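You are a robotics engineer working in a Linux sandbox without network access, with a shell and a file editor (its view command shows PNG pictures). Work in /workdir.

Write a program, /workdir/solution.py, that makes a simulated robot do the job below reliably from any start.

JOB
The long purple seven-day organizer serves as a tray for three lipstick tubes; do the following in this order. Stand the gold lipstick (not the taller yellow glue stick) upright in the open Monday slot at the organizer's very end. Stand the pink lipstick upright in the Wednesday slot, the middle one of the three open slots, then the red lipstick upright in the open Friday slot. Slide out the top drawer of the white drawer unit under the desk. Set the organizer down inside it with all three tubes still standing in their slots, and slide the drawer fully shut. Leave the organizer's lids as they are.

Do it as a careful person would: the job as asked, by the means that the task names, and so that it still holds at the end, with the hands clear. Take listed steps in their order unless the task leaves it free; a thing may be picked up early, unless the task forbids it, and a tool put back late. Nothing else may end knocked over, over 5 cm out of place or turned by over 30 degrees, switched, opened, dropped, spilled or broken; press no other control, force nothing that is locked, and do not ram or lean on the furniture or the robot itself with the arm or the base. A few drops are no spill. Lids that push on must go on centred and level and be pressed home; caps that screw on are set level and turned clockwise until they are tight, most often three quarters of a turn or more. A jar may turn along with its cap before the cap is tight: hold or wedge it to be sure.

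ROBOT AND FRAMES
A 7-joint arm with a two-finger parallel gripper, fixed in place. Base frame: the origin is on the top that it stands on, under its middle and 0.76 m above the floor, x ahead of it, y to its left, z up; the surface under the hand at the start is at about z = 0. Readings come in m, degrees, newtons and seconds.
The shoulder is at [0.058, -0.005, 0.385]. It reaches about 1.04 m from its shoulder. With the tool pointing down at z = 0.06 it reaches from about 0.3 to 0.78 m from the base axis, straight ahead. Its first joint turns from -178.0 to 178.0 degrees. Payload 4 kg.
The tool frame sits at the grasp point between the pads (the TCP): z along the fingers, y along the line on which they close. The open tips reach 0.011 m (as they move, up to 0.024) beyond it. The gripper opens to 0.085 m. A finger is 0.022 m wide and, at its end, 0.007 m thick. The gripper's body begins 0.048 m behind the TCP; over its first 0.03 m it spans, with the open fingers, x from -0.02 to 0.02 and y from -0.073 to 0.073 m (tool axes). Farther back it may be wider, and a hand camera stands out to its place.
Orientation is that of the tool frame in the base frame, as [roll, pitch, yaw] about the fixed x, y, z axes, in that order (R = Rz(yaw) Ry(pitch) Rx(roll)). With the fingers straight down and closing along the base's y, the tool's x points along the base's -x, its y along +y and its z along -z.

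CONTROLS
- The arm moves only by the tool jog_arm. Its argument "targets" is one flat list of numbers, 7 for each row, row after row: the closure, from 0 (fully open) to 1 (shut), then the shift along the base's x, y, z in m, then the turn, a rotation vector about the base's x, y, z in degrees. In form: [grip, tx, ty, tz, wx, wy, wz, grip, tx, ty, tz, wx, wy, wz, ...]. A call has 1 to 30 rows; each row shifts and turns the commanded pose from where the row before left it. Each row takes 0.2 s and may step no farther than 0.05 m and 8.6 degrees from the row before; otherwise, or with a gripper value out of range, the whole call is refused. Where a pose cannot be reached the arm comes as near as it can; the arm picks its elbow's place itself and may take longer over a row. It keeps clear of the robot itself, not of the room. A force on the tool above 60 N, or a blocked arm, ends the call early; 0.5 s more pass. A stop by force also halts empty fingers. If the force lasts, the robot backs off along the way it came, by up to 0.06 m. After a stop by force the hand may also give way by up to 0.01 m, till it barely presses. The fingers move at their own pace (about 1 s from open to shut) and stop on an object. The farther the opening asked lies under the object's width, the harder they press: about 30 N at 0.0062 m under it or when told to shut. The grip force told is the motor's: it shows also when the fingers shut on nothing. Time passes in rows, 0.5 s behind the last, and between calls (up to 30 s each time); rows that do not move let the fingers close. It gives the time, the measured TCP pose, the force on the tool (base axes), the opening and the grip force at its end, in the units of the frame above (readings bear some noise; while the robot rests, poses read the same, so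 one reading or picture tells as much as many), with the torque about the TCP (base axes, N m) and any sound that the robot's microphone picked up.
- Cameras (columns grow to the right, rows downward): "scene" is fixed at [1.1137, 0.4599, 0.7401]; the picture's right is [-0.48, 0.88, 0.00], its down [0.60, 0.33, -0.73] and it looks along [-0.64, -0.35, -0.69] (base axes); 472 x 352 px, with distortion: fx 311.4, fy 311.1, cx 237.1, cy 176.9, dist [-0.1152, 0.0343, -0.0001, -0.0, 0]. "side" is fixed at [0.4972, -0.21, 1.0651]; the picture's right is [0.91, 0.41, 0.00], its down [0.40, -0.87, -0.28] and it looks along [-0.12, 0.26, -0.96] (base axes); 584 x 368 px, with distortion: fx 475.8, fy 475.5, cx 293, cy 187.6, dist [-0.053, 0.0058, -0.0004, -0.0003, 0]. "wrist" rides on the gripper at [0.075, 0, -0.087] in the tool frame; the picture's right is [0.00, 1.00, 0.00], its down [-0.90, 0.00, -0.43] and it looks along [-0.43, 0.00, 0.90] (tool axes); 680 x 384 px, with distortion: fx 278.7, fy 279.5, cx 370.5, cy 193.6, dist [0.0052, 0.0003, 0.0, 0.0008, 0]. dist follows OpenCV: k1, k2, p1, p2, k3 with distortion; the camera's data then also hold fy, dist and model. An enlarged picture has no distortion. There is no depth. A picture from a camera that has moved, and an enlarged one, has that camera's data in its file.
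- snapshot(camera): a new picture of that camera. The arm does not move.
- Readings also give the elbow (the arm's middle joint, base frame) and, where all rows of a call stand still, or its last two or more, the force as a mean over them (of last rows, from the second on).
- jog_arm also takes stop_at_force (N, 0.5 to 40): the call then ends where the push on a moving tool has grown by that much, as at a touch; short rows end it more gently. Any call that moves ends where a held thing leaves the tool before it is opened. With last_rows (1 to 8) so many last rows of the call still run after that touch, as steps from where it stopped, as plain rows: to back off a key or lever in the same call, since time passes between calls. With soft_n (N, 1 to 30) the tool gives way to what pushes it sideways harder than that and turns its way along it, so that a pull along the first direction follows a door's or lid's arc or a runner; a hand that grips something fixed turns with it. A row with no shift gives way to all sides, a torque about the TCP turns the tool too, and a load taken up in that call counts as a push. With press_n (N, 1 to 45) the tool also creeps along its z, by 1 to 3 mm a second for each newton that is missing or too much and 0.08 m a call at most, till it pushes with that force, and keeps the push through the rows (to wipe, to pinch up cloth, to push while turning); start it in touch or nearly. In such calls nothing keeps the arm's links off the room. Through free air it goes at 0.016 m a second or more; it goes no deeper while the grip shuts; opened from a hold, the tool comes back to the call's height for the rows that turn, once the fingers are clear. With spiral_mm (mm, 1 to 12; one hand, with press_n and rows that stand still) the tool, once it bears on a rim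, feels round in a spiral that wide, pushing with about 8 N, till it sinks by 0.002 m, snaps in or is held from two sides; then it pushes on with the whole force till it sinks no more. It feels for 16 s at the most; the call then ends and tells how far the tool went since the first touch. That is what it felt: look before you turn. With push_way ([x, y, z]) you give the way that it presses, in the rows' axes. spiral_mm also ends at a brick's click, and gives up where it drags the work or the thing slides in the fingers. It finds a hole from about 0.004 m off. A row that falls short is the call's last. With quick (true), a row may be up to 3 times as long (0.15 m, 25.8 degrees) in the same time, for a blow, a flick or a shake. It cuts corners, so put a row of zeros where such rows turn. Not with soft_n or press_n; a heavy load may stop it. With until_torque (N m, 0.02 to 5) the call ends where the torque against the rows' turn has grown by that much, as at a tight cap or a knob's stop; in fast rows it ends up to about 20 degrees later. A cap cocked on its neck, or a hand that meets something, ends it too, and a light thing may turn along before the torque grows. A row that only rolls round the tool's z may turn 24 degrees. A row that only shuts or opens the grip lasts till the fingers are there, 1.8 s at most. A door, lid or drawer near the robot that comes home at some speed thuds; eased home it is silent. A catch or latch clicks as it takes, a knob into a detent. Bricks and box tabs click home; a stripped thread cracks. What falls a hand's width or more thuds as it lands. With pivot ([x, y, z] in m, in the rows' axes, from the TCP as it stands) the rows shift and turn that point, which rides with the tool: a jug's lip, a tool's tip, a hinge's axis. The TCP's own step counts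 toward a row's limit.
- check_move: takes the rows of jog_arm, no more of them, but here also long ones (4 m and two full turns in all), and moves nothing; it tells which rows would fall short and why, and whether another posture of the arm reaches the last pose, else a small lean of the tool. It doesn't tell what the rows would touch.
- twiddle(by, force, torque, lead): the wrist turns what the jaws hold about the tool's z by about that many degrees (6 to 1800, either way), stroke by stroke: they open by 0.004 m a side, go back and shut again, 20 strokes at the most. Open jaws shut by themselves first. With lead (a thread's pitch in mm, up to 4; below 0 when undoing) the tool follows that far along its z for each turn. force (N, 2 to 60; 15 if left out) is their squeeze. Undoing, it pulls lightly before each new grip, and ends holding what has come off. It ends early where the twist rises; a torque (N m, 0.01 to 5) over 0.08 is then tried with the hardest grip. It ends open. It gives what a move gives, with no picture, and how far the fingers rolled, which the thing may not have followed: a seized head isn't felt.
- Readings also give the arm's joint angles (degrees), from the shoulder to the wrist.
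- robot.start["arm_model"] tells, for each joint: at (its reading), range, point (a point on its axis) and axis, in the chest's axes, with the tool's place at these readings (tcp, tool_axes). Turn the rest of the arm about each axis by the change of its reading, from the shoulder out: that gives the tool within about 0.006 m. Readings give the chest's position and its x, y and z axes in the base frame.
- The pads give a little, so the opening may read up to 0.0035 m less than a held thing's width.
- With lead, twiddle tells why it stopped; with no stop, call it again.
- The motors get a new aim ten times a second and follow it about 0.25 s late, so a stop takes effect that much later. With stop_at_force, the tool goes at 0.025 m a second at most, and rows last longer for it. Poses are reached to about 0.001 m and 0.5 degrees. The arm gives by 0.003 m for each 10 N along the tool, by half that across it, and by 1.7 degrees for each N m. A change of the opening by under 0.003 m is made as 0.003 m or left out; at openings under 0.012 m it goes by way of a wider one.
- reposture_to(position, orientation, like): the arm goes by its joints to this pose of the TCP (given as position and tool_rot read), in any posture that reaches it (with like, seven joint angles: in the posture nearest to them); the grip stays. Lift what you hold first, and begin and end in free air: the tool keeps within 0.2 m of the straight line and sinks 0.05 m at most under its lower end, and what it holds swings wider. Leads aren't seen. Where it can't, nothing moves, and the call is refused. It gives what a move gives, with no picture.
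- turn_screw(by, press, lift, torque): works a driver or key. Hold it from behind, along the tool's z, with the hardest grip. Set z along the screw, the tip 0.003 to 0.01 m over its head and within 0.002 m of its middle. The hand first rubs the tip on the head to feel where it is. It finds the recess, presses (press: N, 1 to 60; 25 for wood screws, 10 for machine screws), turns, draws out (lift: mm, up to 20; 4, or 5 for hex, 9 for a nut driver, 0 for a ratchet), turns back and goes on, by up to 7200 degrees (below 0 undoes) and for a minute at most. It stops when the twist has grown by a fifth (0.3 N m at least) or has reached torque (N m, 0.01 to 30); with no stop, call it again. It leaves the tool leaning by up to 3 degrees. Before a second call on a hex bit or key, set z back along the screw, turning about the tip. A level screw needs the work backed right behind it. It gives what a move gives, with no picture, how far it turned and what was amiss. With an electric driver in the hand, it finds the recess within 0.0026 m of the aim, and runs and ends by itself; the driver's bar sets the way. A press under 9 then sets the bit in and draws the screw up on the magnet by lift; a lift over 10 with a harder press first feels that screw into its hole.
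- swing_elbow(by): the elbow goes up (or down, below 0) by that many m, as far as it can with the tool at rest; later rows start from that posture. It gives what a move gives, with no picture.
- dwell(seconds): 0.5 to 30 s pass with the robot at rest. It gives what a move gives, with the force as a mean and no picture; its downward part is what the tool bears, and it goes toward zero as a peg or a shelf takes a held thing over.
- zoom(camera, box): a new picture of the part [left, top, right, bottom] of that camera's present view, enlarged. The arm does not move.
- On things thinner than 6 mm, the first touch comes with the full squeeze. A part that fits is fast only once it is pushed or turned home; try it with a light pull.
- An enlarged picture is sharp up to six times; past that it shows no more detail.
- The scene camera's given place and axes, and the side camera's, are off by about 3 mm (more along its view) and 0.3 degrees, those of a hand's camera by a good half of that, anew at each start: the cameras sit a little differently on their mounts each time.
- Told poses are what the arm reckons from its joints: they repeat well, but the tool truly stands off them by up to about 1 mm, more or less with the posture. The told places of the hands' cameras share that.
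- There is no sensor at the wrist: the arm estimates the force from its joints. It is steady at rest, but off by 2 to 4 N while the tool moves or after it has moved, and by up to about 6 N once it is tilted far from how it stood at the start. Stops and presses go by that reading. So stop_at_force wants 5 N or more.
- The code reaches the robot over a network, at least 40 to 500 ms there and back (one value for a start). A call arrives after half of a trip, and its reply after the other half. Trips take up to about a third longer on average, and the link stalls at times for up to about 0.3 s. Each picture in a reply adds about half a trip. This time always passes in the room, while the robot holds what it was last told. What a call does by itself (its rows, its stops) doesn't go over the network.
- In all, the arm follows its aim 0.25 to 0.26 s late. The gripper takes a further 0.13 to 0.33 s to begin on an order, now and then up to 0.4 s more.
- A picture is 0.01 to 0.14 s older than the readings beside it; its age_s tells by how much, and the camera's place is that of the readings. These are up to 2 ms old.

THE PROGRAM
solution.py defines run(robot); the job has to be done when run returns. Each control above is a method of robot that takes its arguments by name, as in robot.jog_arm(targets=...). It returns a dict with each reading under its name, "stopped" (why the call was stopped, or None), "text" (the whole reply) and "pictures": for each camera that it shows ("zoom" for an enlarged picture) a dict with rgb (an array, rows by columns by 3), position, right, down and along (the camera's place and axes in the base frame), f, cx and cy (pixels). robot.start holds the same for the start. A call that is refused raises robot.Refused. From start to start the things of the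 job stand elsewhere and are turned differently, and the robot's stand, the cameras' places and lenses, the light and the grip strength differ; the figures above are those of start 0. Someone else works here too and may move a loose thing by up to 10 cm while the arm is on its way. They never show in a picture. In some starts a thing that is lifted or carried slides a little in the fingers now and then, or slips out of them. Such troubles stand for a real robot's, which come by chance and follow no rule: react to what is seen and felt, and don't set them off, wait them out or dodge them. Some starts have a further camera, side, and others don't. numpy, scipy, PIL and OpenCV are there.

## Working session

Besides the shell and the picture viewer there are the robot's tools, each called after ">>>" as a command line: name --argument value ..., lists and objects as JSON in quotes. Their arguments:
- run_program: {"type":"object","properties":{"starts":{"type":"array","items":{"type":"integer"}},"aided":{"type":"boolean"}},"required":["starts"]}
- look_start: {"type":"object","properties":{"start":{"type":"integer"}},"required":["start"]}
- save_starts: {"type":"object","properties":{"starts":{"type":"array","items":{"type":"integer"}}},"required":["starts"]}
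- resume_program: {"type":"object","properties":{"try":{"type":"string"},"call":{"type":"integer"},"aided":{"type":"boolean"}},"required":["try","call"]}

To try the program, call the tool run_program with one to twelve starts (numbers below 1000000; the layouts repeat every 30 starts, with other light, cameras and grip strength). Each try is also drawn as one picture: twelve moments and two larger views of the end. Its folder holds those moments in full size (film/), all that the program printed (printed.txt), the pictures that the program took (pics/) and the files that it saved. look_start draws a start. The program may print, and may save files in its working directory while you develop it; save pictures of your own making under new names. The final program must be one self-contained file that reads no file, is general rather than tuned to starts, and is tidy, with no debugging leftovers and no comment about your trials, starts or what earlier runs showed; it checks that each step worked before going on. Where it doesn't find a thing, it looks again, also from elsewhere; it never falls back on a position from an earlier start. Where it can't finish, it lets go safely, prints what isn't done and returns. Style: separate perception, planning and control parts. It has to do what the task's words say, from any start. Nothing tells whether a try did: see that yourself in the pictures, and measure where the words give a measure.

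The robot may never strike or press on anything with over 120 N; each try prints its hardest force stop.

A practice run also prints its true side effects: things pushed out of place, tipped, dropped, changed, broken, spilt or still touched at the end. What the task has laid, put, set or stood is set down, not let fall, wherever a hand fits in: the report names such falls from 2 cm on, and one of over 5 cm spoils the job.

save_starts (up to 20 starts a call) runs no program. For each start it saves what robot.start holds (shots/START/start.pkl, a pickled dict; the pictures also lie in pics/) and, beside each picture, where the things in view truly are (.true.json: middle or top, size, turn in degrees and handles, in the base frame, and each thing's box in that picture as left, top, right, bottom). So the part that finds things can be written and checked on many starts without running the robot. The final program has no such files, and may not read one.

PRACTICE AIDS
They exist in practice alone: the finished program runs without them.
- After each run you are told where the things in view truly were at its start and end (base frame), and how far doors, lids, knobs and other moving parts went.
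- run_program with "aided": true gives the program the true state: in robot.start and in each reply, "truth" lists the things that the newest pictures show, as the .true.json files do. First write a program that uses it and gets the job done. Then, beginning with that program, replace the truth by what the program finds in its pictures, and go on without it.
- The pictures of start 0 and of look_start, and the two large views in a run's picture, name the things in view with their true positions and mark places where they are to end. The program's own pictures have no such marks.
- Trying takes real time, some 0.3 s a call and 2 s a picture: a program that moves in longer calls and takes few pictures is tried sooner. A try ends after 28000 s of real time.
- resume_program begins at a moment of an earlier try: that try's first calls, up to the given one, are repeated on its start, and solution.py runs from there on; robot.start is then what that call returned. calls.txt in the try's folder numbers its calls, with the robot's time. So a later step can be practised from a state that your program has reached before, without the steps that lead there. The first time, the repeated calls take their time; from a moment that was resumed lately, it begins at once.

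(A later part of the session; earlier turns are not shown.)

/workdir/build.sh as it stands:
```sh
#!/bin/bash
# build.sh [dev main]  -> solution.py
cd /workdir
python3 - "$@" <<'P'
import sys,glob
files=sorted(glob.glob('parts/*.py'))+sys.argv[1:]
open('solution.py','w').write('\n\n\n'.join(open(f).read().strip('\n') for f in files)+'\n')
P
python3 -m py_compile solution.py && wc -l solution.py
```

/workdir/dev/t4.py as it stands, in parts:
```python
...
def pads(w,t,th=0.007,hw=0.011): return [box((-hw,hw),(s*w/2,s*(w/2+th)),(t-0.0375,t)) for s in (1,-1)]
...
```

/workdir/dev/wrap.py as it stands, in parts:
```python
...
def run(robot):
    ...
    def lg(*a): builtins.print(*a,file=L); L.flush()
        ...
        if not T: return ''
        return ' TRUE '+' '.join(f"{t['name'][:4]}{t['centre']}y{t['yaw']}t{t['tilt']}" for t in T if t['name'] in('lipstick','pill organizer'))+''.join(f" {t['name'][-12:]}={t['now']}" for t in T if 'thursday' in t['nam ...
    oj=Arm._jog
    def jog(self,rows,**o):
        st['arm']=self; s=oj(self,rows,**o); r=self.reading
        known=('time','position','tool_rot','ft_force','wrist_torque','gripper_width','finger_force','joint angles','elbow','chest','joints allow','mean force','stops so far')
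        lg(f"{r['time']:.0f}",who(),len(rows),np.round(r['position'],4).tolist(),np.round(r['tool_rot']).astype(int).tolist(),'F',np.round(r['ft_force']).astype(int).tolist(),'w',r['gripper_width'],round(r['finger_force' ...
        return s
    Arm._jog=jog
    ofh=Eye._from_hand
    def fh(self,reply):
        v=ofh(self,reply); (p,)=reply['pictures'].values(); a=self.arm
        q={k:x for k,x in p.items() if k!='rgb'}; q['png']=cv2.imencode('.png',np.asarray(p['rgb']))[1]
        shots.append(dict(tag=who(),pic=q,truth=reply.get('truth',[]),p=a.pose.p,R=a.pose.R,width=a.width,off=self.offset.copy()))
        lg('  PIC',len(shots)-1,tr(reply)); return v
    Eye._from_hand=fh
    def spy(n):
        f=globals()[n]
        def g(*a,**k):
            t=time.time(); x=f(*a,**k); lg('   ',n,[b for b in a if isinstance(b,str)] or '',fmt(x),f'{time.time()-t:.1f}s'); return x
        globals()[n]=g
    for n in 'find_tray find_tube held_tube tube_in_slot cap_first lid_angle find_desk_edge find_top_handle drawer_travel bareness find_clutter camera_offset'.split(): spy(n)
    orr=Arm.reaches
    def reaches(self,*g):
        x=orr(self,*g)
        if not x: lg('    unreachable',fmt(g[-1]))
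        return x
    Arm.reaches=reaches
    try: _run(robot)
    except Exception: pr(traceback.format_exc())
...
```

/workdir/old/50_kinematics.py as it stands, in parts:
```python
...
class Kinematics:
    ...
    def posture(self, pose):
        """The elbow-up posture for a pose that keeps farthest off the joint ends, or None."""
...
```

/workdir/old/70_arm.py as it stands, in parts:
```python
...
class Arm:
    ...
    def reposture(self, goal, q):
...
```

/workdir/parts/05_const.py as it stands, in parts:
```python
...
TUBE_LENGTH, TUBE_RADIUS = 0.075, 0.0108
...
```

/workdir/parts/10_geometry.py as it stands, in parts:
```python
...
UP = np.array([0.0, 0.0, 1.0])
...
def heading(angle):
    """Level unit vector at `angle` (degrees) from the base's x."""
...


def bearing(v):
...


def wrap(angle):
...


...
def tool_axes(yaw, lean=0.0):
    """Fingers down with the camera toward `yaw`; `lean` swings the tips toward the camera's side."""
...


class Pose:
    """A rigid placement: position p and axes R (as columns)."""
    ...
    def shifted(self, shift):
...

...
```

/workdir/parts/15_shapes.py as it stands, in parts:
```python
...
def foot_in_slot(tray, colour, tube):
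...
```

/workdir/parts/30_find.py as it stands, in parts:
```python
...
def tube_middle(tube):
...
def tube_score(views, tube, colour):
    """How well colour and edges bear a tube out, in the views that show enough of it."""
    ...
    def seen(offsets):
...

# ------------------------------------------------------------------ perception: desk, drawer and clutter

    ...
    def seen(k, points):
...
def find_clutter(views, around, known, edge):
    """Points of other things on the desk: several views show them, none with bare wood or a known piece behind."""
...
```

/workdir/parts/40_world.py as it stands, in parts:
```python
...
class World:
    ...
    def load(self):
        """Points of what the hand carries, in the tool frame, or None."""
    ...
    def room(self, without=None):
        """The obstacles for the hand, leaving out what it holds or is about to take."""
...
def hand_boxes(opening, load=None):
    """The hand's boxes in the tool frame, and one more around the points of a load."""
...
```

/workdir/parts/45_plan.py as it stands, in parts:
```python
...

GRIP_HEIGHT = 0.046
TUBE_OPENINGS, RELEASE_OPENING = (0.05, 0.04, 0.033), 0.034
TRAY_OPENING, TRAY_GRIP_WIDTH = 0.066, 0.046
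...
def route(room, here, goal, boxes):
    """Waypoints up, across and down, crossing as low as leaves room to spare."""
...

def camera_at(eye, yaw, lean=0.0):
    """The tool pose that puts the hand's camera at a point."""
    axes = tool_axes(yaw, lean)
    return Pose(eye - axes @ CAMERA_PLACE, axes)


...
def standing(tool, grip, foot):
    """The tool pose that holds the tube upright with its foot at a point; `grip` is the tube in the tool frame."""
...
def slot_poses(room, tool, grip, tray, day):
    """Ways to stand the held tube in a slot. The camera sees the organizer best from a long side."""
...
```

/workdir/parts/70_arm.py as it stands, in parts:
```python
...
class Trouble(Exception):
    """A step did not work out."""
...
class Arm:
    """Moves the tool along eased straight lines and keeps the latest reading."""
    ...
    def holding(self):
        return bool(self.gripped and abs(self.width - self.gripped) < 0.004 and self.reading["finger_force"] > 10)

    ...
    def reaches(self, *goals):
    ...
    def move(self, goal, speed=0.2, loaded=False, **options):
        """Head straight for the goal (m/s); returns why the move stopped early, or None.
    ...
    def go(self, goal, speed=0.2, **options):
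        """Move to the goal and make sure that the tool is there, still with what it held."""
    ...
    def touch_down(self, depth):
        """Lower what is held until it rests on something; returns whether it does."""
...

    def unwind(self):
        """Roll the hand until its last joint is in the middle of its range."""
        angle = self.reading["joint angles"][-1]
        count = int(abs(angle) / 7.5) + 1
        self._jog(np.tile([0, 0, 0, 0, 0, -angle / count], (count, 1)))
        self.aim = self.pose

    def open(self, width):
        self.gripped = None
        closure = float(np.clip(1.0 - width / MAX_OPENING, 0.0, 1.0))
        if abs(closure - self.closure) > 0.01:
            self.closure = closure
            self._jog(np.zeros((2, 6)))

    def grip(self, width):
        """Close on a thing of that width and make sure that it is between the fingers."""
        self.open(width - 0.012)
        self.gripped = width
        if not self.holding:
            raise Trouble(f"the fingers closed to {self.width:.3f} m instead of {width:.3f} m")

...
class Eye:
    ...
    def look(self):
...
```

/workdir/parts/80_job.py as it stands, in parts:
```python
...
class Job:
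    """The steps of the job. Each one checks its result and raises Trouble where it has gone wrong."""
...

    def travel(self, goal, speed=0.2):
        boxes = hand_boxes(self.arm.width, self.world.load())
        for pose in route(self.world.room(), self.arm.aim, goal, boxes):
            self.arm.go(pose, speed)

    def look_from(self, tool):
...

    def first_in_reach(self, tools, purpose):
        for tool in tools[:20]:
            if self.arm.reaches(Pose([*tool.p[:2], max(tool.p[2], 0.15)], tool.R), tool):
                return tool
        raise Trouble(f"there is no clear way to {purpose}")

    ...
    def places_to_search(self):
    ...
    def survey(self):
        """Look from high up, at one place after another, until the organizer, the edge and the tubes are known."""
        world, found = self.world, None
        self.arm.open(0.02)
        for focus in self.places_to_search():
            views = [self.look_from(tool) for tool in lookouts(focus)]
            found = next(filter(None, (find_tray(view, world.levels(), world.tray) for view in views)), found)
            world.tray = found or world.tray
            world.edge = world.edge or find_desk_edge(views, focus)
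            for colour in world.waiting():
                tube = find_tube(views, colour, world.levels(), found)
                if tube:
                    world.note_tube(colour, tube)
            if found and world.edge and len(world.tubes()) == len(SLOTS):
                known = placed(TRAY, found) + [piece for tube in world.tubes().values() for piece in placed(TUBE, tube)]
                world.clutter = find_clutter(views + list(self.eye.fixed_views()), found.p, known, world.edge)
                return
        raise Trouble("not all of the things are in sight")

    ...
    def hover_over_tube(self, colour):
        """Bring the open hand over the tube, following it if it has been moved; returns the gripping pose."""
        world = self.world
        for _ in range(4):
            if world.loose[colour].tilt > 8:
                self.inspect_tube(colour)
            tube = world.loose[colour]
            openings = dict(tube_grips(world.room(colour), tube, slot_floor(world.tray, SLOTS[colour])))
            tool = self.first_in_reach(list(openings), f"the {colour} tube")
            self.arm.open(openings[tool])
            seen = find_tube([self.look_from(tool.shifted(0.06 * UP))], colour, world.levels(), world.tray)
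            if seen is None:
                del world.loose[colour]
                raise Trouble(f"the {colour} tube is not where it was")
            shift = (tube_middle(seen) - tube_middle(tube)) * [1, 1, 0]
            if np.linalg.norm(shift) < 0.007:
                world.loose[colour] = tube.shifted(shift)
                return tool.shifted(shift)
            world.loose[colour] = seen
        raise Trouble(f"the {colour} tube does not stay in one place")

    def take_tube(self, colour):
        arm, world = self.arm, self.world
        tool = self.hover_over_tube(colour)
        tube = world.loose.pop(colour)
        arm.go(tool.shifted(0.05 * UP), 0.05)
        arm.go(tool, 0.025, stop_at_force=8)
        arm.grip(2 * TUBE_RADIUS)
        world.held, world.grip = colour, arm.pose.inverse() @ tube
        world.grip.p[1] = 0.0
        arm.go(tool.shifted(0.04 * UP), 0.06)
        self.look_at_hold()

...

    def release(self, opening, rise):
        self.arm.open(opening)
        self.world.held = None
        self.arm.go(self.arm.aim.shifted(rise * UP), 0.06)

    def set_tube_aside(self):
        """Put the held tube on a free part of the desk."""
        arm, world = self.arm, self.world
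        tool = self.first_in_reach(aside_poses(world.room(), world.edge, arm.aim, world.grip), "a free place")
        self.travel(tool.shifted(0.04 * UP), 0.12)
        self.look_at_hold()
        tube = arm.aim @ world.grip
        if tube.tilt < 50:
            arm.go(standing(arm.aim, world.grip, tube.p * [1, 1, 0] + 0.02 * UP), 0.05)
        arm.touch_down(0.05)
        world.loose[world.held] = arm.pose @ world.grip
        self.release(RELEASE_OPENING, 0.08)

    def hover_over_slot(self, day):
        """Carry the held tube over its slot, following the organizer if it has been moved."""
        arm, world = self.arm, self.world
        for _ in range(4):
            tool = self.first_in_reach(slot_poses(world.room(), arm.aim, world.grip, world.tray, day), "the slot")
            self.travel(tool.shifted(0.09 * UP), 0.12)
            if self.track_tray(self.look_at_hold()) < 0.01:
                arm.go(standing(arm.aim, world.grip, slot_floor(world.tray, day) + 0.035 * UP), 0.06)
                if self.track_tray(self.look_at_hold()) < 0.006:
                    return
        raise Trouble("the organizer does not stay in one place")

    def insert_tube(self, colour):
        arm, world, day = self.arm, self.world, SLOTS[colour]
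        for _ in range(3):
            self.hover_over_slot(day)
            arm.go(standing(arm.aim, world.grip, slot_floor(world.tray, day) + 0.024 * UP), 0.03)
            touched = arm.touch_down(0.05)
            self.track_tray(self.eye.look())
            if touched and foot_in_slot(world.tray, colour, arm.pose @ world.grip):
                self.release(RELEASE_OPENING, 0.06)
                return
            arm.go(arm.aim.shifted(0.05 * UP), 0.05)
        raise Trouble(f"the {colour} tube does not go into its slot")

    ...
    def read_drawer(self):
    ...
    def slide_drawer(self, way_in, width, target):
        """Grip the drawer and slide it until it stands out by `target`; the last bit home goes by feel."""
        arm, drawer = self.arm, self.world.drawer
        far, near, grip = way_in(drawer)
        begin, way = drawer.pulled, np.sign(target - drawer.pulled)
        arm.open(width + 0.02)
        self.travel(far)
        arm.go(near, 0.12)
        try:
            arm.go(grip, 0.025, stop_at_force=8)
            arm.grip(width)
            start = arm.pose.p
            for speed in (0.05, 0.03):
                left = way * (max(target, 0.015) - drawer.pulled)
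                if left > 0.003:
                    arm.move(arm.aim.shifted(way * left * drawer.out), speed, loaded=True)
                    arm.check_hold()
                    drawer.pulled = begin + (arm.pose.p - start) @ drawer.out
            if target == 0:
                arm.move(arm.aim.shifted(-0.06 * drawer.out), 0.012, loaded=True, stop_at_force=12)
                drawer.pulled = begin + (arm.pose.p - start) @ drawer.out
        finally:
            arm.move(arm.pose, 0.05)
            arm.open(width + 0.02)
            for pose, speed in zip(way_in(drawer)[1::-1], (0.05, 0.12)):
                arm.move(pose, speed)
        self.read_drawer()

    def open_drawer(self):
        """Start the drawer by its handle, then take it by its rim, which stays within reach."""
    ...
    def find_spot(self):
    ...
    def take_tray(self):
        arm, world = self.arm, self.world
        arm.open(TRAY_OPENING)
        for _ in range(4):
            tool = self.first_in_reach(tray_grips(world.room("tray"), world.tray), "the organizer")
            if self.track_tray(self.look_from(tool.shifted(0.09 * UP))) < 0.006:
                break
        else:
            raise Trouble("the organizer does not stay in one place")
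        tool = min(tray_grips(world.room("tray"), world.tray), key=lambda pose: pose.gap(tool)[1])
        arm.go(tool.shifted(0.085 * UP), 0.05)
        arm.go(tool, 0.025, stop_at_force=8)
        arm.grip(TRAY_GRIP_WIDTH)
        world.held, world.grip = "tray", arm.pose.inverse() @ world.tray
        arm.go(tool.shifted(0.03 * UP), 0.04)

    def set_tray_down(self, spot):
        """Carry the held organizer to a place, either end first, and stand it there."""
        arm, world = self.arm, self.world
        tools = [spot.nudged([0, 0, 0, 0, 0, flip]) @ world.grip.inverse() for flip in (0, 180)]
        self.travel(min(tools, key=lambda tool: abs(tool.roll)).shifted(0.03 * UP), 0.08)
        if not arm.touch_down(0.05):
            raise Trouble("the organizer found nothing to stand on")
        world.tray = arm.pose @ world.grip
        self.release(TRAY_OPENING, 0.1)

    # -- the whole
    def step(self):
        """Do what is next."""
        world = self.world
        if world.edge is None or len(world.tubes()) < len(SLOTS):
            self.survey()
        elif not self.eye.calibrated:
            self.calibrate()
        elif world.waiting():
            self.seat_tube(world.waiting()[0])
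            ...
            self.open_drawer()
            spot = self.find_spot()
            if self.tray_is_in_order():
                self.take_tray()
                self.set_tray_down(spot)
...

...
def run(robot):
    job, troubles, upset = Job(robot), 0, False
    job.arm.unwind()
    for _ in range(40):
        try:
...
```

>>> resume_program --try "012_start1" --call 76 --aided true

```text
start 1: the program ran to its end; ended at 645 s after 300 calls; force stops 0; side effects: none; picture: runs/015_start1/film.png
truly, at the start (base frame, m): lipstick middle [0.49, -0.05, 0.033], turned 0.0 degrees; pill organizer Monday cell top [0.632, 0.11, 0.004], turned -13.0 degrees; lipstick middle [0.65, -0.06, 0.033], turned 0.0 degrees; pill organizer Wednesday cell top [0.693, 0.096, 0.004], turned -13.0 degrees; lipstick middle [0.47, 0.04, 0.033], turned 0.0 degrees; pill organizer Friday cell top [0.753, 0.082, 0.004], turned -13.0 degrees; desk top drawer middle [0.765, -0.13, -0.171], slid to 0.0 (shut 0.0, open 0.447); pill organizer middle [0.723, 0.089, 0.01], turned -13.0 degrees; badge press lever middle [0.43, -0.207, 0.117], turned to -0.0 degrees (shut 0.0, open 21.0); seal embosser lever middle [0.58, -0.168, 0.046], turned to -0.0 degrees (shut 0.0, open 7.0); badge press middle [0.43, -0.25, 0.07], turned 180.0 degrees; lipstick cap middle [0.49, -0.05, 0.052], turned 0.0 degrees; seal embosser middle [0.58, -0.19, 0.02], turned 180.0 degrees; lipstick cap middle [0.65, -0.06, 0.052], turned 0.0 degrees; heat press start button middle [0.625, -0.338, 0.017], slid to -0.0 (shut 0.0, open 0.002); silver ring middle [0.47, -0.365, 0.004], turned -180.0 degrees
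truly, at the end (base frame, m): lipstick middle [0.634, 0.111, 0.037], turned 60.0 degrees; pill organizer Monday cell top [0.632, 0.11, 0.004], turned -13.0 degrees; lipstick middle [0.693, 0.096, 0.037], turned 75.0 degrees; pill organizer Wednesday cell top [0.693, 0.096, 0.004], turned -13.0 degrees; lipstick middle [0.468, 0.048, 0.033], turned 0.0 degrees; pill organizer Friday cell top [0.753, 0.082, 0.004], turned -13.0 degrees; desk top drawer middle [0.765, -0.13, -0.171], slid to 0.0 (shut 0.0, open 0.447); pill organizer middle [0.723, 0.089, 0.01], turned -13.0 degrees; lipstick cap middle [0.468, 0.048, 0.052], turned 0.0 degrees; lipstick cap middle [0.634, 0.111, 0.056], turned 60.0 degrees; pill organizer monday lid middle [0.64, 0.143, 0.039], turned to 125.0 degrees (shut 0.0, open 125.0); pill organizer tuesday lid middle [0.662, 0.1, 0.022], turned to -0.0 degrees (shut 0.0, open 125.0); lipstick cap middle [0.693, 0.096, 0.056], turned 75.0 degrees; seal embosser lever middle [0.58, -0.168, 0.046], turned to -0.0 degrees (shut 0.0, open 7.0); pill organizer wednesday lid middle [0.7, 0.129, 0.039], turned to 125.0 degrees (shut 0.0, open 125.0); pill organizer thursday lid middle [0.722, 0.086, 0.022], turned to -0.0 degrees (shut 0.0, open 125.0)
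truly, parts that move: desk top drawer slides from 0 (shut) to 447 (open) mm: 0 at the start, 0 to 0 on the way, 0 at the end; badge press lever turns from 0 (shut) to 21 (open) degrees: -0 at the start, -0 to -0 on the way, -0 at the end; seal embosser lever turns from 0 (shut) to 7 (open) degrees: -0 at the start, -0 to -0 on the way, -0 at the end; heat press start button slides from 0 (shut) to 2 (open) mm: -0 at the start, -0 to -0 on the way, -0 at the end; pill organizer monday lid turns from 0 (shut) to 125 (open) degrees: 125 at the start, 125 to 125 on the way, 125 at the end; pill organizer wednesday lid turns from 0 (shut) to 125 (open) degrees: 125 at the start, 125 to 125 on the way, 125 at the end; pill organizer tuesday lid turns from 0 (shut) to 125 (open) degrees: -0 at the start, -0 to -0 on the way, -0 at the end; pill organizer friday lid turns from 0 (shut) to 125 (open) degrees: 125 at the start, 125 to 125 on the way, 125 at the end
0.003 21.2/19 21.2/19 21.2/19 21.2/19 21.2/19 21.2/20 21.2/19 21.2/19 21.2/19 21.2/19 21.2/19 21.2/19 21.2/19 21.2/20 21.2/19 21.2/19 21.2/19 21.2/19 21.2/19 21.2/19 21.2/20 21.2/19 21.2/19 21.2/19 21.2/19
0.006 21.2/20 21.2/20 21.2/20 21.2/20 21.2/20 21.2/19 21.2/20 21.2/19 21.2/20 21.2/19 21.2/20 21.2/19 21.2/20 21.2/20 21.2/20 21.2/20 21.2/20 21.2/20 21.2/20 21.2/20 21.2/20 21.2/20 21.2/20 21.2/20 21.2/19
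0.012 20.8/34 21.2/34 21.2/33 21.2/34 21.2/34 21.2/34 20.8/34 21.2/34 21.2/33 21.2/34 20.8/34 21.2/33 21.2/34 21.2/34 21.2/33 21.2/34 21.2/34 21.2/34 21.2/34 21.2/33 21.2/34 21.2/34 21.2/34 21.2/34 20.8/34
```

```bash
cd /workdir && python3 - <<'P'
def rep(f,a,b):
    s=open(f).read(); assert s.count(a)==1,(f,a,s.count(a)); open(f,'w').write(s.replace(a,b))
f='parts/30_find.py'
rep(f,'''# ------------------------------------------------------------------ perception: desk''','''def tube_clings(view, tool, opening, colour, grip, rest):
    """Whether a tube that was let go at `rest` has come along on one of the open pads."""
    hanging = [(tool @ grip).shifted(way * (opening / 2 - TUBE_RADIUS) * tool.R[:, 1]) for way in (-1, 1)]
    return max(tube_score([view], tube, colour) for tube in hanging) > max(tube_score([view], rest, colour), 0.5)


# ------------------------------------------------------------------ perception: desk''')
f='parts/45_plan.py'
rep(f,'GRIP_HEIGHT = 0.046\n','GRIP_HEIGHT, TUBE_SQUEEZE = 0.046, 0.008\n')
rep(f,'''def camera_at(''','''def home_pose(near):
    """A pose high in the air, and joint angles in the middle of their ranges that reach it."""
    way = bearing(near)
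    return Pose(0.5 * heading(way) + 0.35 * UP, tool_axes(way)), [way, 23.0, 0.0, 86.0, 0.0, 71.0, 0.0]


def camera_at(''')
f='parts/70_arm.py'
s=open(f).read(); i=s.index('    def unwind'); j=s.index('    def open(')
s=s[:i]+'''    def reposture(self, goal, joints):
        """Go to a pose by the joints, into the posture nearest to the given one."""
        orientation = Rotation.from_matrix(goal.R).as_euler("xyz", degrees=True)
        self.reading = self.robot.reposture_to(position=goal.p.tolist(), orientation=orientation.tolist(), like=joints)
        self.aim = self.pose

'''+s[j:]
open(f,'w').write(s)
rep(f,'def grip(self, width):','def grip(self, width, squeeze=0.012):')
rep(f,'self.open(width - 0.012)','self.open(width - squeeze)')
rep(f,'["finger_force"] > 10)','["finger_force"] > 6)')
f='parts/80_job.py'
rep(f,'''    def travel(self, goal, speed=0.2):
        boxes = hand_boxes(self.arm.width, self.world.load())
        for pose in route(self.world.room(), self.arm.aim, goal, boxes):
            self.arm.go(pose, speed)
''','''    def way_to(self, goal):
        return route(self.world.room(), self.arm.aim, goal, hand_boxes(self.arm.width, self.world.load()))

    def travel(self, goal, speed=0.2):
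        for pose in self.way_to(goal):
            self.arm.go(pose, speed)

    def straighten(self):
        """Lift the empty hand high up and bring the arm into its plain posture."""
        arm = self.arm
        home, joints = home_pose(arm.aim.p)
        for pose in self.way_to(Pose(home.p, arm.aim.R)):
            arm.move(pose)
        arm.reposture(home, joints)
''')
rep(f,'''if self.arm.reaches(Pose([*tool.p[:2], max(tool.p[2], 0.15)], tool.R), tool):''','''if self.arm.reaches(*self.way_to(tool.shifted(0.06 * UP * (tool.p[2] < 0.1))), tool):''')
rep(f,'''            shift = (tube_middle(seen) - tube_middle(tube)) * [1, 1, 0]
            if np.linalg.norm(shift) < 0.007:''','''            shift = tube_middle(seen) - tube_middle(tube)
            if np.linalg.norm(shift) < 0.007 and abs(seen.R[:, 2] @ tube.R[:, 2]) > 0.98:''')
rep(f,'''        arm.grip(2 * TUBE_RADIUS)
''','''        arm.grip(2 * TUBE_RADIUS, TUBE_SQUEEZE)
''')
rep(f,'''    def release(self, opening, rise):
        self.arm.open(opening)
        self.world.held = None
        self.arm.go(self.arm.aim.shifted(rise * UP), 0.06)
''','''    def release_tube(self):
        """Let go of the tube and wipe the pads down along it. Returns False, holding it again, if it clings."""
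        arm, world = self.arm, self.world
        rest = arm.pose @ world.grip
        arm.open(RELEASE_OPENING)
        arm.move(arm.aim.shifted(-0.004 * UP), 0.012, stop_at_force=6)
        arm.go(arm.aim.shifted(0.035 * UP), 0.04)
        if tube_clings(self.eye.look(), arm.pose, arm.width, world.held, world.grip, rest):
            arm.grip(2 * TUBE_RADIUS, TUBE_SQUEEZE)
            return False
        world.held = None
        arm.go(arm.aim.shifted(0.035 * UP), 0.06)
        return True
''')
rep(f,'''        tube = arm.aim @ world.grip
        if tube.tilt < 50:
            arm.go(standing(arm.aim, world.grip, tube.p * [1, 1, 0] + 0.02 * UP), 0.05)
        arm.touch_down(0.05)
        world.loose[world.held] = arm.pose @ world.grip
        self.release(RELEASE_OPENING, 0.08)
''','''        colour, tube = world.held, arm.aim @ world.grip
        if tube.tilt < 50:
            arm.go(standing(arm.aim, world.grip, tube.p * [1, 1, 0] + 0.02 * UP), 0.05)
        arm.touch_down(0.05)
        tube = arm.pose @ world.grip
        if not self.release_tube():
            raise Trouble(f"the {colour} tube clings to a finger")
        world.loose[colour] = Pose(tube.p * [1, 1, 0]) if tube.tilt < 50 else tube
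''')
rep(f,'''            if touched and foot_in_slot(world.tray, colour, arm.pose @ world.grip):
                self.release(RELEASE_OPENING, 0.06)
                return
''','''            if touched and foot_in_slot(world.tray, colour, arm.pose @ world.grip) and self.release_tube():
                return
''')
rep(f,'''        world.tray = arm.pose @ world.grip
        self.release(TRAY_OPENING, 0.1)
''','''        world.tray, world.held = arm.pose @ world.grip, None
        arm.open(TRAY_OPENING)
        arm.go(arm.aim.shifted(0.1 * UP), 0.06)
''')
rep(f,'''            spot = self.find_spot()
''','''            spot = self.find_spot()
            self.straighten()
''')
rep(f,'''            self.read_drawer()
        if self.world.tray and not''','''            self.read_drawer()
        self.straighten()
        if self.world.tray and not''')
rep(f,'''    job.arm.unwind()
''','')
rep(f,'''    job, troubles, upset = Job(robot), 0, False''','''    job, troubles, upset = Job(robot), 0, False''')
rep(f,'''        self.arm.open(0.02)
        for focus in self.places_to_search():
''','''        self.arm.open(0.02)
        for focus in self.places_to_search():
            self.straighten()
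''')
f='dev/wrap.py'
rep(f,"tube_in_slot cap_first","tube_in_slot tube_clings cap_first")
rep(f,"    Arm._jog=jog\n","""    Arm._jog=jog
    orp=Arm.reposture
    def rp(self,g,j):
        orp(self,g,j); r=self.reading; lg(f"{r['time']:.0f}",'REPOSTURE',np.round(r['position'],3).tolist(),np.round(r['joint angles']).astype(int).tolist(),r['stopped'])
    Arm.reposture=rp
""")
P
sed -n '/def places_to_search/,/def track_tray/p' parts/80_job.py
```

```text
    def places_to_search(self):
        world = self.world
        if world.tray:
            yield world.tray.p
        if world.drawer:
            yield world.drawer.at(0, -0.15, 0)
        for view in self.eye.fixed_views():
            tray = find_tray(view, world.levels())
            if tray:
                yield tray.p
        for way in (0, 30, -30, 65, -65):
            yield 0.55 * heading(way)

    def survey(self):
        """Look from high up, at one place after another, until the organizer, the edge and the tubes are known."""
        world, found = self.world, None
        self.arm.open(0.02)
        for focus in self.places_to_search():
            self.straighten()
            views = [self.look_from(tool) for tool in lookouts(focus)]
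            found = next(filter(None, (find_tray(view, world.levels(), world.tray) for view in views)), found)
            world.tray = found or world.tray
            world.edge = world.edge or find_desk_edge(views, focus)
            for colour in world.waiting():
                tube = find_tube(views, colour, world.levels(), found)
                if tube:
                    world.note_tube(colour, tube)
            if found and world.edge and len(world.tubes()) == len(SLOTS):
                known = placed(TRAY, found) + [piece for tube in world.tubes().values() for piece in placed(TUBE, tube)]
                world.clutter = find_clutter(views + list(self.eye.fixed_views()), found.p, known, world.edge)
                return
        raise Trouble("not all of the things are in sight")

    def track_tray(self, view):
```

```bash
cd /workdir && python3 - <<'P'
def rep(f,a,b):
    s=open(f).read(); assert s.count(a)==1,(f,a,s.count(a)); open(f,'w').write(s.replace(a,b))
f='parts/80_job.py'
rep(f,'''    def first_in_reach(self, tools, purpose):
''','''    def first_in_reach(self, tools, purpose, hover=0.0):
        """The first of the poses that the arm can get to, by way of a stop `hover` above it."""
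''')
rep(f,"tool.shifted(0.06 * UP * (tool.p[2] < 0.1))","tool.shifted(hover * UP)")
rep(f,'f"the {colour} tube")\n','f"the {colour} tube", 0.06)\n')
rep(f,'"a free place")\n','"a free place", 0.04)\n')
rep(f,'''            tool = self.first_in_reach(slot_poses(world.room(), arm.aim, world.grip, world.tray, day), "the slot")
''','''            tools = slot_poses(world.room(), arm.aim, world.grip, world.tray, day)
            tool = self.first_in_reach(tools, "the slot", 0.09)
''')
rep(f,'"the organizer")\n','"the organizer", 0.09)\n')
rep(f,'''        world, found = self.world, None
''','''        world, found, all_views = self.world, None, []
''')
rep(f,'''            found = next(filter''','''            all_views += views
            found = next(filter''')
rep(f,'find_clutter(views + list','find_clutter(all_views + list')
P
./build.sh dev/wrap.py; awk 'length>120' parts/*.py
```

```text
1657 solution.py
```

>>> run_program --starts '[21,31,38,45]' --aided true

```text
start 21: the program ran to its end; ended at 361 s after 201 calls; force stops 0; side effects: none; picture: runs/016_start21/film.png
truly, at the start (base frame, m): lipstick middle [0.311, 0.24, 0.033], turned 45.0 degrees; pill organizer Monday cell top [0.484, 0.487, 0.004], turned -168.0 degrees; lipstick middle [0.431, 0.346, 0.033], turned 45.0 degrees; pill organizer Wednesday cell top [0.424, 0.473, 0.004], turned -168.0 degrees; lipstick middle [0.233, 0.29, 0.033], turned 45.0 degrees; pill organizer Friday cell top [0.363, 0.46, 0.004], turned -168.0 degrees; desk top drawer middle [0.563, 0.378, -0.171], slid to 0.0 (shut 0.0, open 0.447); pill organizer middle [0.393, 0.467, 0.01], turned -168.0 degrees; badge press lever middle [0.38, 0.087, 0.117], turned to -0.0 degrees (shut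 0.0, open 21.0); seal embosser lever middle [0.459, 0.22, 0.046], turned to -0.0 degrees (shut 0.0, open 7.0); seal embosser middle [0.474, 0.205, 0.02], turned -135.0 degrees; lipstick cap middle [0.431, 0.346, 0.052], turned 45.0 degrees; heat press start button middle [0.611, 0.132, 0.017], slid to -0.0 (shut 0.0, open 0.002); badge press middle [0.41, 0.056, 0.07], turned -135.0 degrees; lipstick cap middle [0.311, 0.24, 0.052], turned 45.0 degrees; heat press platen middle [0.716, 0.09, 0.059], turned to -0.0 degrees (shut 0.0, open 80.0)
truly, at the end (base frame, m): desk top drawer middle [0.563, 0.378, -0.171], slid to -0.0 (shut 0.0, open 0.447); pill organizer middle [0.421, 0.377, -0.196], turned -135.0 degrees; lipstick cap middle [0.402, 0.356, -0.151], turned 137.0 degrees; lipstick cap middle [0.444, 0.399, -0.151], turned 152.0 degrees; eraser middle [0.538, 0.551, 0.006], turned -105.0 degrees; pill organizer saturday lid middle [0.375, 0.336, -0.184], turned to -0.0 degrees (shut 0.0, open 125.0); crumpled paper middle [0.525, 0.633, 0.023], turned 85.0 degrees; pill organizer thursday lid middle [0.419, 0.379, -0.184], turned to -0.0 degrees (shut 0.0, open 125.0); pill organizer sunday lid middle [0.353, 0.314, -0.184], turned to -0.0 degrees (shut 0.0, open 125.0); lipstick cap middle [0.486, 0.444, -0.151], turned 152.0 degrees; pill organizer tuesday lid middle [0.463, 0.423, -0.184], turned to -0.0 degrees (shut 0.0, open 125.0); pill organizer friday lid middle [0.423, 0.331, -0.167], turned to 125.0 degrees (shut 0.0, open 125.0); pill organizer wednesday lid middle [0.467, 0.375, -0.167], turned to 125.0 degrees (shut 0.0, open 125.0); pill organizer monday lid middle [0.511, 0.419, -0.167], turned to 125.0 degrees (shut 0.0, open 125.0);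 blank coaster middle [0.537, 0.339, 0.003], turned 45.0 degrees; seal embosser lever middle [0.459, 0.22, 0.046], turned to -0.0 degrees (shut 0.0, open 7.0)
truly, parts that move: desk top drawer slides from 0 (shut) to 447 (open) mm: 0 at the start, 0 to 298.9 on the way, -0 at the end; badge press lever turns from 0 (shut) to 21 (open) degrees: -0 at the start, -0 to -0 on the way, -0 at the end; seal embosser lever turns from 0 (shut) to 7 (open) degrees: -0 at the start, -0 to -0 on the way, -0 at the end; heat press start button slides from 0 (shut) to 2 (open) mm: -0 at the start, -0 to -0 on the way, -0 at the end; heat press platen turns from 0 (shut) to 80 (open) degrees: -0 at the start, -0 to -0 on the way, -0 at the end; pill organizer friday lid turns from 0 (shut) to 125 (open) degrees: 125 at the start, 125 to 125 on the way, 125 at the end; pill organizer sunday lid turns from 0 (shut) to 125 (open) degrees: -0 at the start, -0 to -0 on the way, -0 at the end; pill organizer saturday lid turns from 0 (shut) to 125 (open) degrees: -0 at the start, -0 to -0 on the way, -0 at the end
The job is done.

start 31: the program ran to its end; ended at 367 s after 207 calls; force stops 0; side effects: none; picture: runs/016_start31/film.png
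truly, at the start (base frame, m): lipstick middle [0.49, -0.05, 0.033], turned 0.0 degrees; pill organizer Monday cell top [0.632, 0.11, 0.004], turned -13.0 degrees; lipstick middle [0.65, -0.06, 0.033], turned 0.0 degrees; pill organizer Wednesday cell top [0.693, 0.096, 0.004], turned -13.0 degrees; lipstick middle [0.47, 0.04, 0.033], turned 0.0 degrees; pill organizer Friday cell top [0.753, 0.082, 0.004], turned -13.0 degrees; desk top drawer middle [0.765, -0.13, -0.171], slid to 0.0 (shut 0.0, open 0.447); pill organizer middle [0.723, 0.089, 0.01], turned -13.0 degrees; lipstick cap middle [0.47, 0.04, 0.052], turned 0.0 degrees; pill organizer monday lid middle [0.64, 0.143, 0.039], turned to 125.0 degrees (shut 0.0, open 125.0); lipstick cap middle [0.49, -0.05, 0.052], turned 0.0 degrees; pill organizer tuesday lid middle [0.662, 0.1, 0.022], turned to -0.0 degrees (shut 0.0, open 125.0); pill organizer wednesday lid middle [0.7, 0.129, 0.039], turned to 125.0 degrees (shut 0.0, open 125.0); lipstick cap middle [0.65, -0.06, 0.052], turned 0.0 degrees; badge press lever middle [0.43, -0.207, 0.117], turned to -0.0 degrees (shut 0.0, open 21.0); pill organizer thursday lid middle [0.722, 0.086, 0.022], turned to -0.0 degrees (shut 0.0, open 125.0)
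truly, at the end (base frame, m): lipstick middle [0.574, -0.03, -0.169], turned 88.0 degrees; lipstick middle [0.637, -0.03, -0.169], turned 88.0 degrees; lipstick middle [0.701, -0.031, -0.169], turned 88.0 degrees; desk top drawer middle [0.765, -0.13, -0.171], slid to 0.0 (shut 0.0, open 0.447); pill organizer middle [0.667, -0.031, -0.196], turned 0.0 degrees; pill organizer wednesday lid middle [0.635, 0.003, -0.167], turned to 125.0 degrees (shut 0.0, open 125.0); pill organizer monday lid middle [0.573, 0.003, -0.167], turned to 125.0 degrees (shut 0.0, open 125.0); pill organizer friday lid middle [0.697, 0.003, -0.167], turned to 125.0 degrees (shut 0.0, open 125.0); lipstick cap middle [0.637, -0.03, -0.151], turned 88.0 degrees; lipstick cap middle [0.574, -0.03, -0.151], turned 88.0 degrees; lipstick cap middle [0.701, -0.031, -0.151], turned 88.0 degrees; eraser middle [0.87, 0.01, 0.006], turned -150.0 degrees; crumpled paper middle [0.919, 0.076, 0.023], turned 40.0 degrees; pill organizer tuesday lid middle [0.605, -0.034, -0.184], turned to -0.0 degrees (shut 0.0, open 125.0); pill organizer thursday lid middle [0.667, -0.034, -0.184], turned to -0.0 degrees (shut 0.0, open 125.0); pill organizer saturday lid middle [0.729, -0.033, -0.184], turned to -0.0 degrees (shut 0.0, open 125.0)
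truly, parts that move: desk top drawer slides from 0 (shut) to 447 (open) mm: 0 at the start, 0 to 300.1 on the way, 0 at the end; pill organizer monday lid turns from 0 (shut) to 125 (open) degrees: 125 at the start, 125 to 125 on the way, 125 at the end; pill organizer tuesday lid turns from 0 (shut) to 125 (open) degrees: -0 at the start, -0 to -0 on the way, -0 at the end; pill organizer wednesday lid turns from 0 (shut) to 125 (open) degrees: 125 at the start, 125 to 125 on the way, 125 at the end; badge press lever turns from 0 (shut) to 21 (open) degrees: -0 at the start, -0 to -0 on the way, -0 at the end; pill organizer thursday lid turns from 0 (shut) to 125 (open) degrees: -0 at the start, -0 to -0 on the way, -0 at the end; pill organizer friday lid turns from 0 (shut) to 125 (open) degrees: 125 at the start, 125 to 125 on the way, 125 at the end; pill organizer saturday lid turns from 0 (shut) to 125 (open) degrees: -0 at the start, -0 to -0 on the way, -0 at the end
The job is done.

start 38: the program ran to its end; ended at 358 s after 199 calls; force stops 0; side effects: none; picture: runs/016_start38/film.png
truly, at the start (base frame, m): lipstick middle [0.44, -0.05, 0.033], turned 0.0 degrees; pill organizer Monday cell top [0.519, 0.097, 0.004], turned -82.0 degrees; lipstick middle [0.6, -0.06, 0.033], turned 0.0 degrees; pill organizer Wednesday cell top [0.528, 0.036, 0.004], turned -82.0 degrees; lipstick middle [0.42, 0.04, 0.033], turned 0.0 degrees; pill organizer Friday cell top [0.538, -0.026, 0.004], turned -82.0 degrees; desk top drawer middle [0.715, -0.13, -0.171], slid to 0.0 (shut 0.0, open 0.447); pill organizer middle [0.533, 0.005, 0.01], turned -82.0 degrees; pill organizer monday lid middle [0.553, 0.102, 0.039], turned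 to 125.0 degrees (shut 0.0, open 125.0); pill organizer wednesday lid middle [0.562, 0.041, 0.039], turned to 125.0 degrees (shut 0.0, open 125.0); lipstick cap middle [0.42, 0.04, 0.052], turned 0.0 degrees; pill organizer tuesday lid middle [0.521, 0.066, 0.022], turned to -0.0 degrees (shut 0.0, open 125.0); pill organizer thursday lid middle [0.53, 0.005, 0.022], turned to -0.0 degrees (shut 0.0, open 125.0); pill organizer friday lid middle [0.571, -0.021, 0.039], turned to 125.0 degrees (shut 0.0, open 125.0); lipstick cap middle [0.44, -0.05, 0.052], turned 0.0 degrees; lipstick cap middle [0.6, -0.06, 0.052], turned 0.0 degrees
truly, at the end (base frame, m): lipstick middle [0.522, -0.031, -0.169], turned 97.0 degrees; lipstick middle [0.646, -0.03, -0.169], turned 127.0 degrees; desk top drawer middle [0.715, -0.13, -0.171], slid to 0.0 (shut 0.0, open 0.447); pill organizer middle [0.615, -0.031, -0.196], turned 1.0 degrees; pill organizer wednesday lid middle [0.584, 0.003, -0.167], turned to 125.0 degrees (shut 0.0, open 125.0); pill organizer monday lid middle [0.522, 0.002, -0.167], turned to 125.0 degrees (shut 0.0, open 125.0); pill organizer friday lid middle [0.646, 0.004, -0.167], turned to 125.0 degrees (shut 0.0, open 125.0); lipstick cap middle [0.584, -0.03, -0.151], turned 126.0 degrees; lipstick cap middle [0.522, -0.031, -0.151], turned 97.0 degrees; lipstick cap middle [0.646, -0.03, -0.151], turned 127.0 degrees; eraser middle [0.82, 0.01, 0.006], turned -150.0 degrees; crumpled paper middle [0.869, 0.076, 0.023], turned 40.0 degrees; pill organizer tuesday lid middle [0.553, -0.034, -0.184], turned to -0.0 degrees (shut 0.0, open 125.0); pill organizer thursday lid middle [0.615, -0.034, -0.184], turned to 0.0 degrees (shut 0.0, open 125.0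); pill organizer saturday lid middle [0.677, -0.033, -0.184], turned to -0.0 degrees (shut 0.0, open 125.0); pill organizer sunday lid middle [0.708, -0.033, -0.184], turned to -0.0 degrees (shut 0.0, open 125.0)
truly, parts that move: desk top drawer slides from 0 (shut) to 447 (open) mm: 0 at the start, 0 to 299.8 on the way, 0 at the end; pill organizer monday lid turns from 0 (shut) to 125 (open) degrees: 125 at the start, 125 to 125 on the way, 125 at the end; pill organizer wednesday lid turns from 0 (shut) to 125 (open) degrees: 125 at the start, 125 to 125 on the way, 125 at the end; pill organizer tuesday lid turns from 0 (shut) to 125 (open) degrees: -0 at the start, -0 to -0 on the way, -0 at the end; pill organizer thursday lid turns from 0 (shut) to 125 (open) degrees: -0 at the start, -0 to 0.1 on the way, 0 at the end; pill organizer friday lid turns from 0 (shut) to 125 (open) degrees: 125 at the start, 125 to 125 on the way, 125 at the end; badge press lever turns from 0 (shut) to 21 (open) degrees: -0 at the start, -0 to -0 on the way, -0 at the end; seal embosser lever turns from 0 (shut) to 7 (open) degrees: -0 at the start, -0 to -0 on the way, -0 at the end
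The job is done.

start 45: the program ran to its end; ended at 367 s after 200 calls; force stops 0; side effects: none; picture: runs/016_start45/film.png
truly, at the start (base frame, m): lipstick middle [0.44, -0.05, 0.033], turned 0.0 degrees; pill organizer Monday cell top [0.759, 0.059, 0.004], turned 167.0 degrees; lipstick middle [0.6, -0.06, 0.033], turned 0.0 degrees; pill organizer Wednesday cell top [0.698, 0.073, 0.004], turned 167.0 degrees; lipstick middle [0.42, 0.04, 0.033], turned 0.0 degrees; pill organizer Friday cell top [0.638, 0.087, 0.004], turned 167.0 degrees; desk top drawer middle [0.715, -0.13, -0.171], slid to 0.0 (shut 0.0, open 0.447); pill organizer middle [0.668, 0.08, 0.01], turned 167.0 degrees
truly, at the end (base frame, m): desk top drawer middle [0.715, -0.13, -0.171], slid to 0.0 (shut 0.0, open 0.447); pill organizer middle [0.615, -0.033, -0.196], turned -179.0 degrees; lipstick cap middle [0.581, -0.033, -0.151], turned 89.0 degrees; lipstick cap middle [0.647, -0.032, -0.151], turned 89.0 degrees; eraser middle [0.82, 0.01, 0.006], turned -150.0 degrees; crumpled paper middle [0.869, 0.076, 0.023], turned 40.0 degrees; pill organizer saturday lid middle [0.553, -0.03, -0.184], turned to -0.0 degrees (shut 0.0, open 125.0); pill organizer thursday lid middle [0.615, -0.03, -0.184], turned to -0.0 degrees (shut 0.0, open 125.0); pill organizer sunday lid middle [0.522, -0.031, -0.184], turned to -0.0 degrees (shut 0.0, open 125.0); lipstick cap middle [0.709, -0.032, -0.151], turned 89.0 degrees; pill organizer tuesday lid middle [0.677, -0.029, -0.184], turned to -0.0 degrees (shut 0.0, open 125.0); pill organizer friday lid middle [0.585, -0.067, -0.167], turned to 125.0 degrees (shut 0.0, open 125.0); pill organizer wednesday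 lid middle [0.647, -0.066, -0.167], turned to 125.0 degrees (shut 0.0, open 125.0); pill organizer monday lid middle [0.709, -0.066, -0.167], turned to 125.0 degrees (shut 0.0, open 125.0); blank coaster middle [0.67, -0.14, 0.003], turned 0.0 degrees; seal embosser lever middle [0.53, -0.168, 0.046], turned to -0.0 degrees (shut 0.0, open 7.0)
truly, parts that move: desk top drawer slides from 0 (shut) to 447 (open) mm: 0 at the start, 0 to 299.5 on the way, 0 at the end; pill organizer sunday lid turns from 0 (shut) to 125 (open) degrees: -0 at the start, -0 to -0 on the way, -0 at the end; pill organizer friday lid turns from 0 (shut) to 125 (open) degrees: 125 at the start, 125 to 125 on the way, 125 at the end; pill organizer saturday lid turns from 0 (shut) to 125 (open) degrees: -0 at the start, -0 to -0 on the way, -0 at the end; pill organizer thursday lid turns from 0 (shut) to 125 (open) degrees: -0 at the start, -0 to -0 on the way, -0 at the end; pill organizer wednesday lid turns from 0 (shut) to 125 (open) degrees: 125 at the start, 125 to 125 on the way, 125 at the end; pill organizer tuesday lid turns from 0 (shut) to 125 (open) degrees: -0 at the start, -0 to -0 on the way, -0 at the end; pill organizer monday lid turns from 0 (shut) to 125 (open) degrees: 125 at the start, 125 to 125 on the way, 125 at the end
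The job is done.
```

```bash
cd /workdir && ls && cat build.sh && wc -l parts/*.py && ls runs | tail -30
```

```text
__pycache__
build.sh
dev
mont.py
old
parts
pics
runs
shots
solution.py
start0
tab.py
#!/bin/bash
# build.sh [dev main]  -> solution.py
cd /workdir
python3 - "$@" <<'P'
import sys,glob
files=sorted(glob.glob('parts/*.py'))+sys.argv[1:]
open('solution.py','w').write('\n\n\n'.join(open(f).read().strip('\n') for f in files)+'\n')
P
python3 -m py_compile solution.py && wc -l solution.py
   10 parts/00_head.py
   31 parts/05_const.py
  106 parts/10_geometry.py
   76 parts/15_shapes.py
   78 parts/20_camera.py
  110 parts/25_fit.py
  295 parts/30_find.py
  112 parts/40_world.py
  185 parts/45_plan.py
  135 parts/70_arm.py
  447 parts/80_job.py
 1585 total
008_start15
008_start17
008_start2
008_start20
008_start22
008_start24
008_start3
008_start6
008_start8
009_start0
010_start1
010_start14
010_start17
010_start21
010_start23
010_start25
010_start6
010_start8
011_start1
012_start1
012_start21
012_start3
012_start6
013_start1
014_start1
015_start1
016_start21
016_start31
016_start38
016_start45
```

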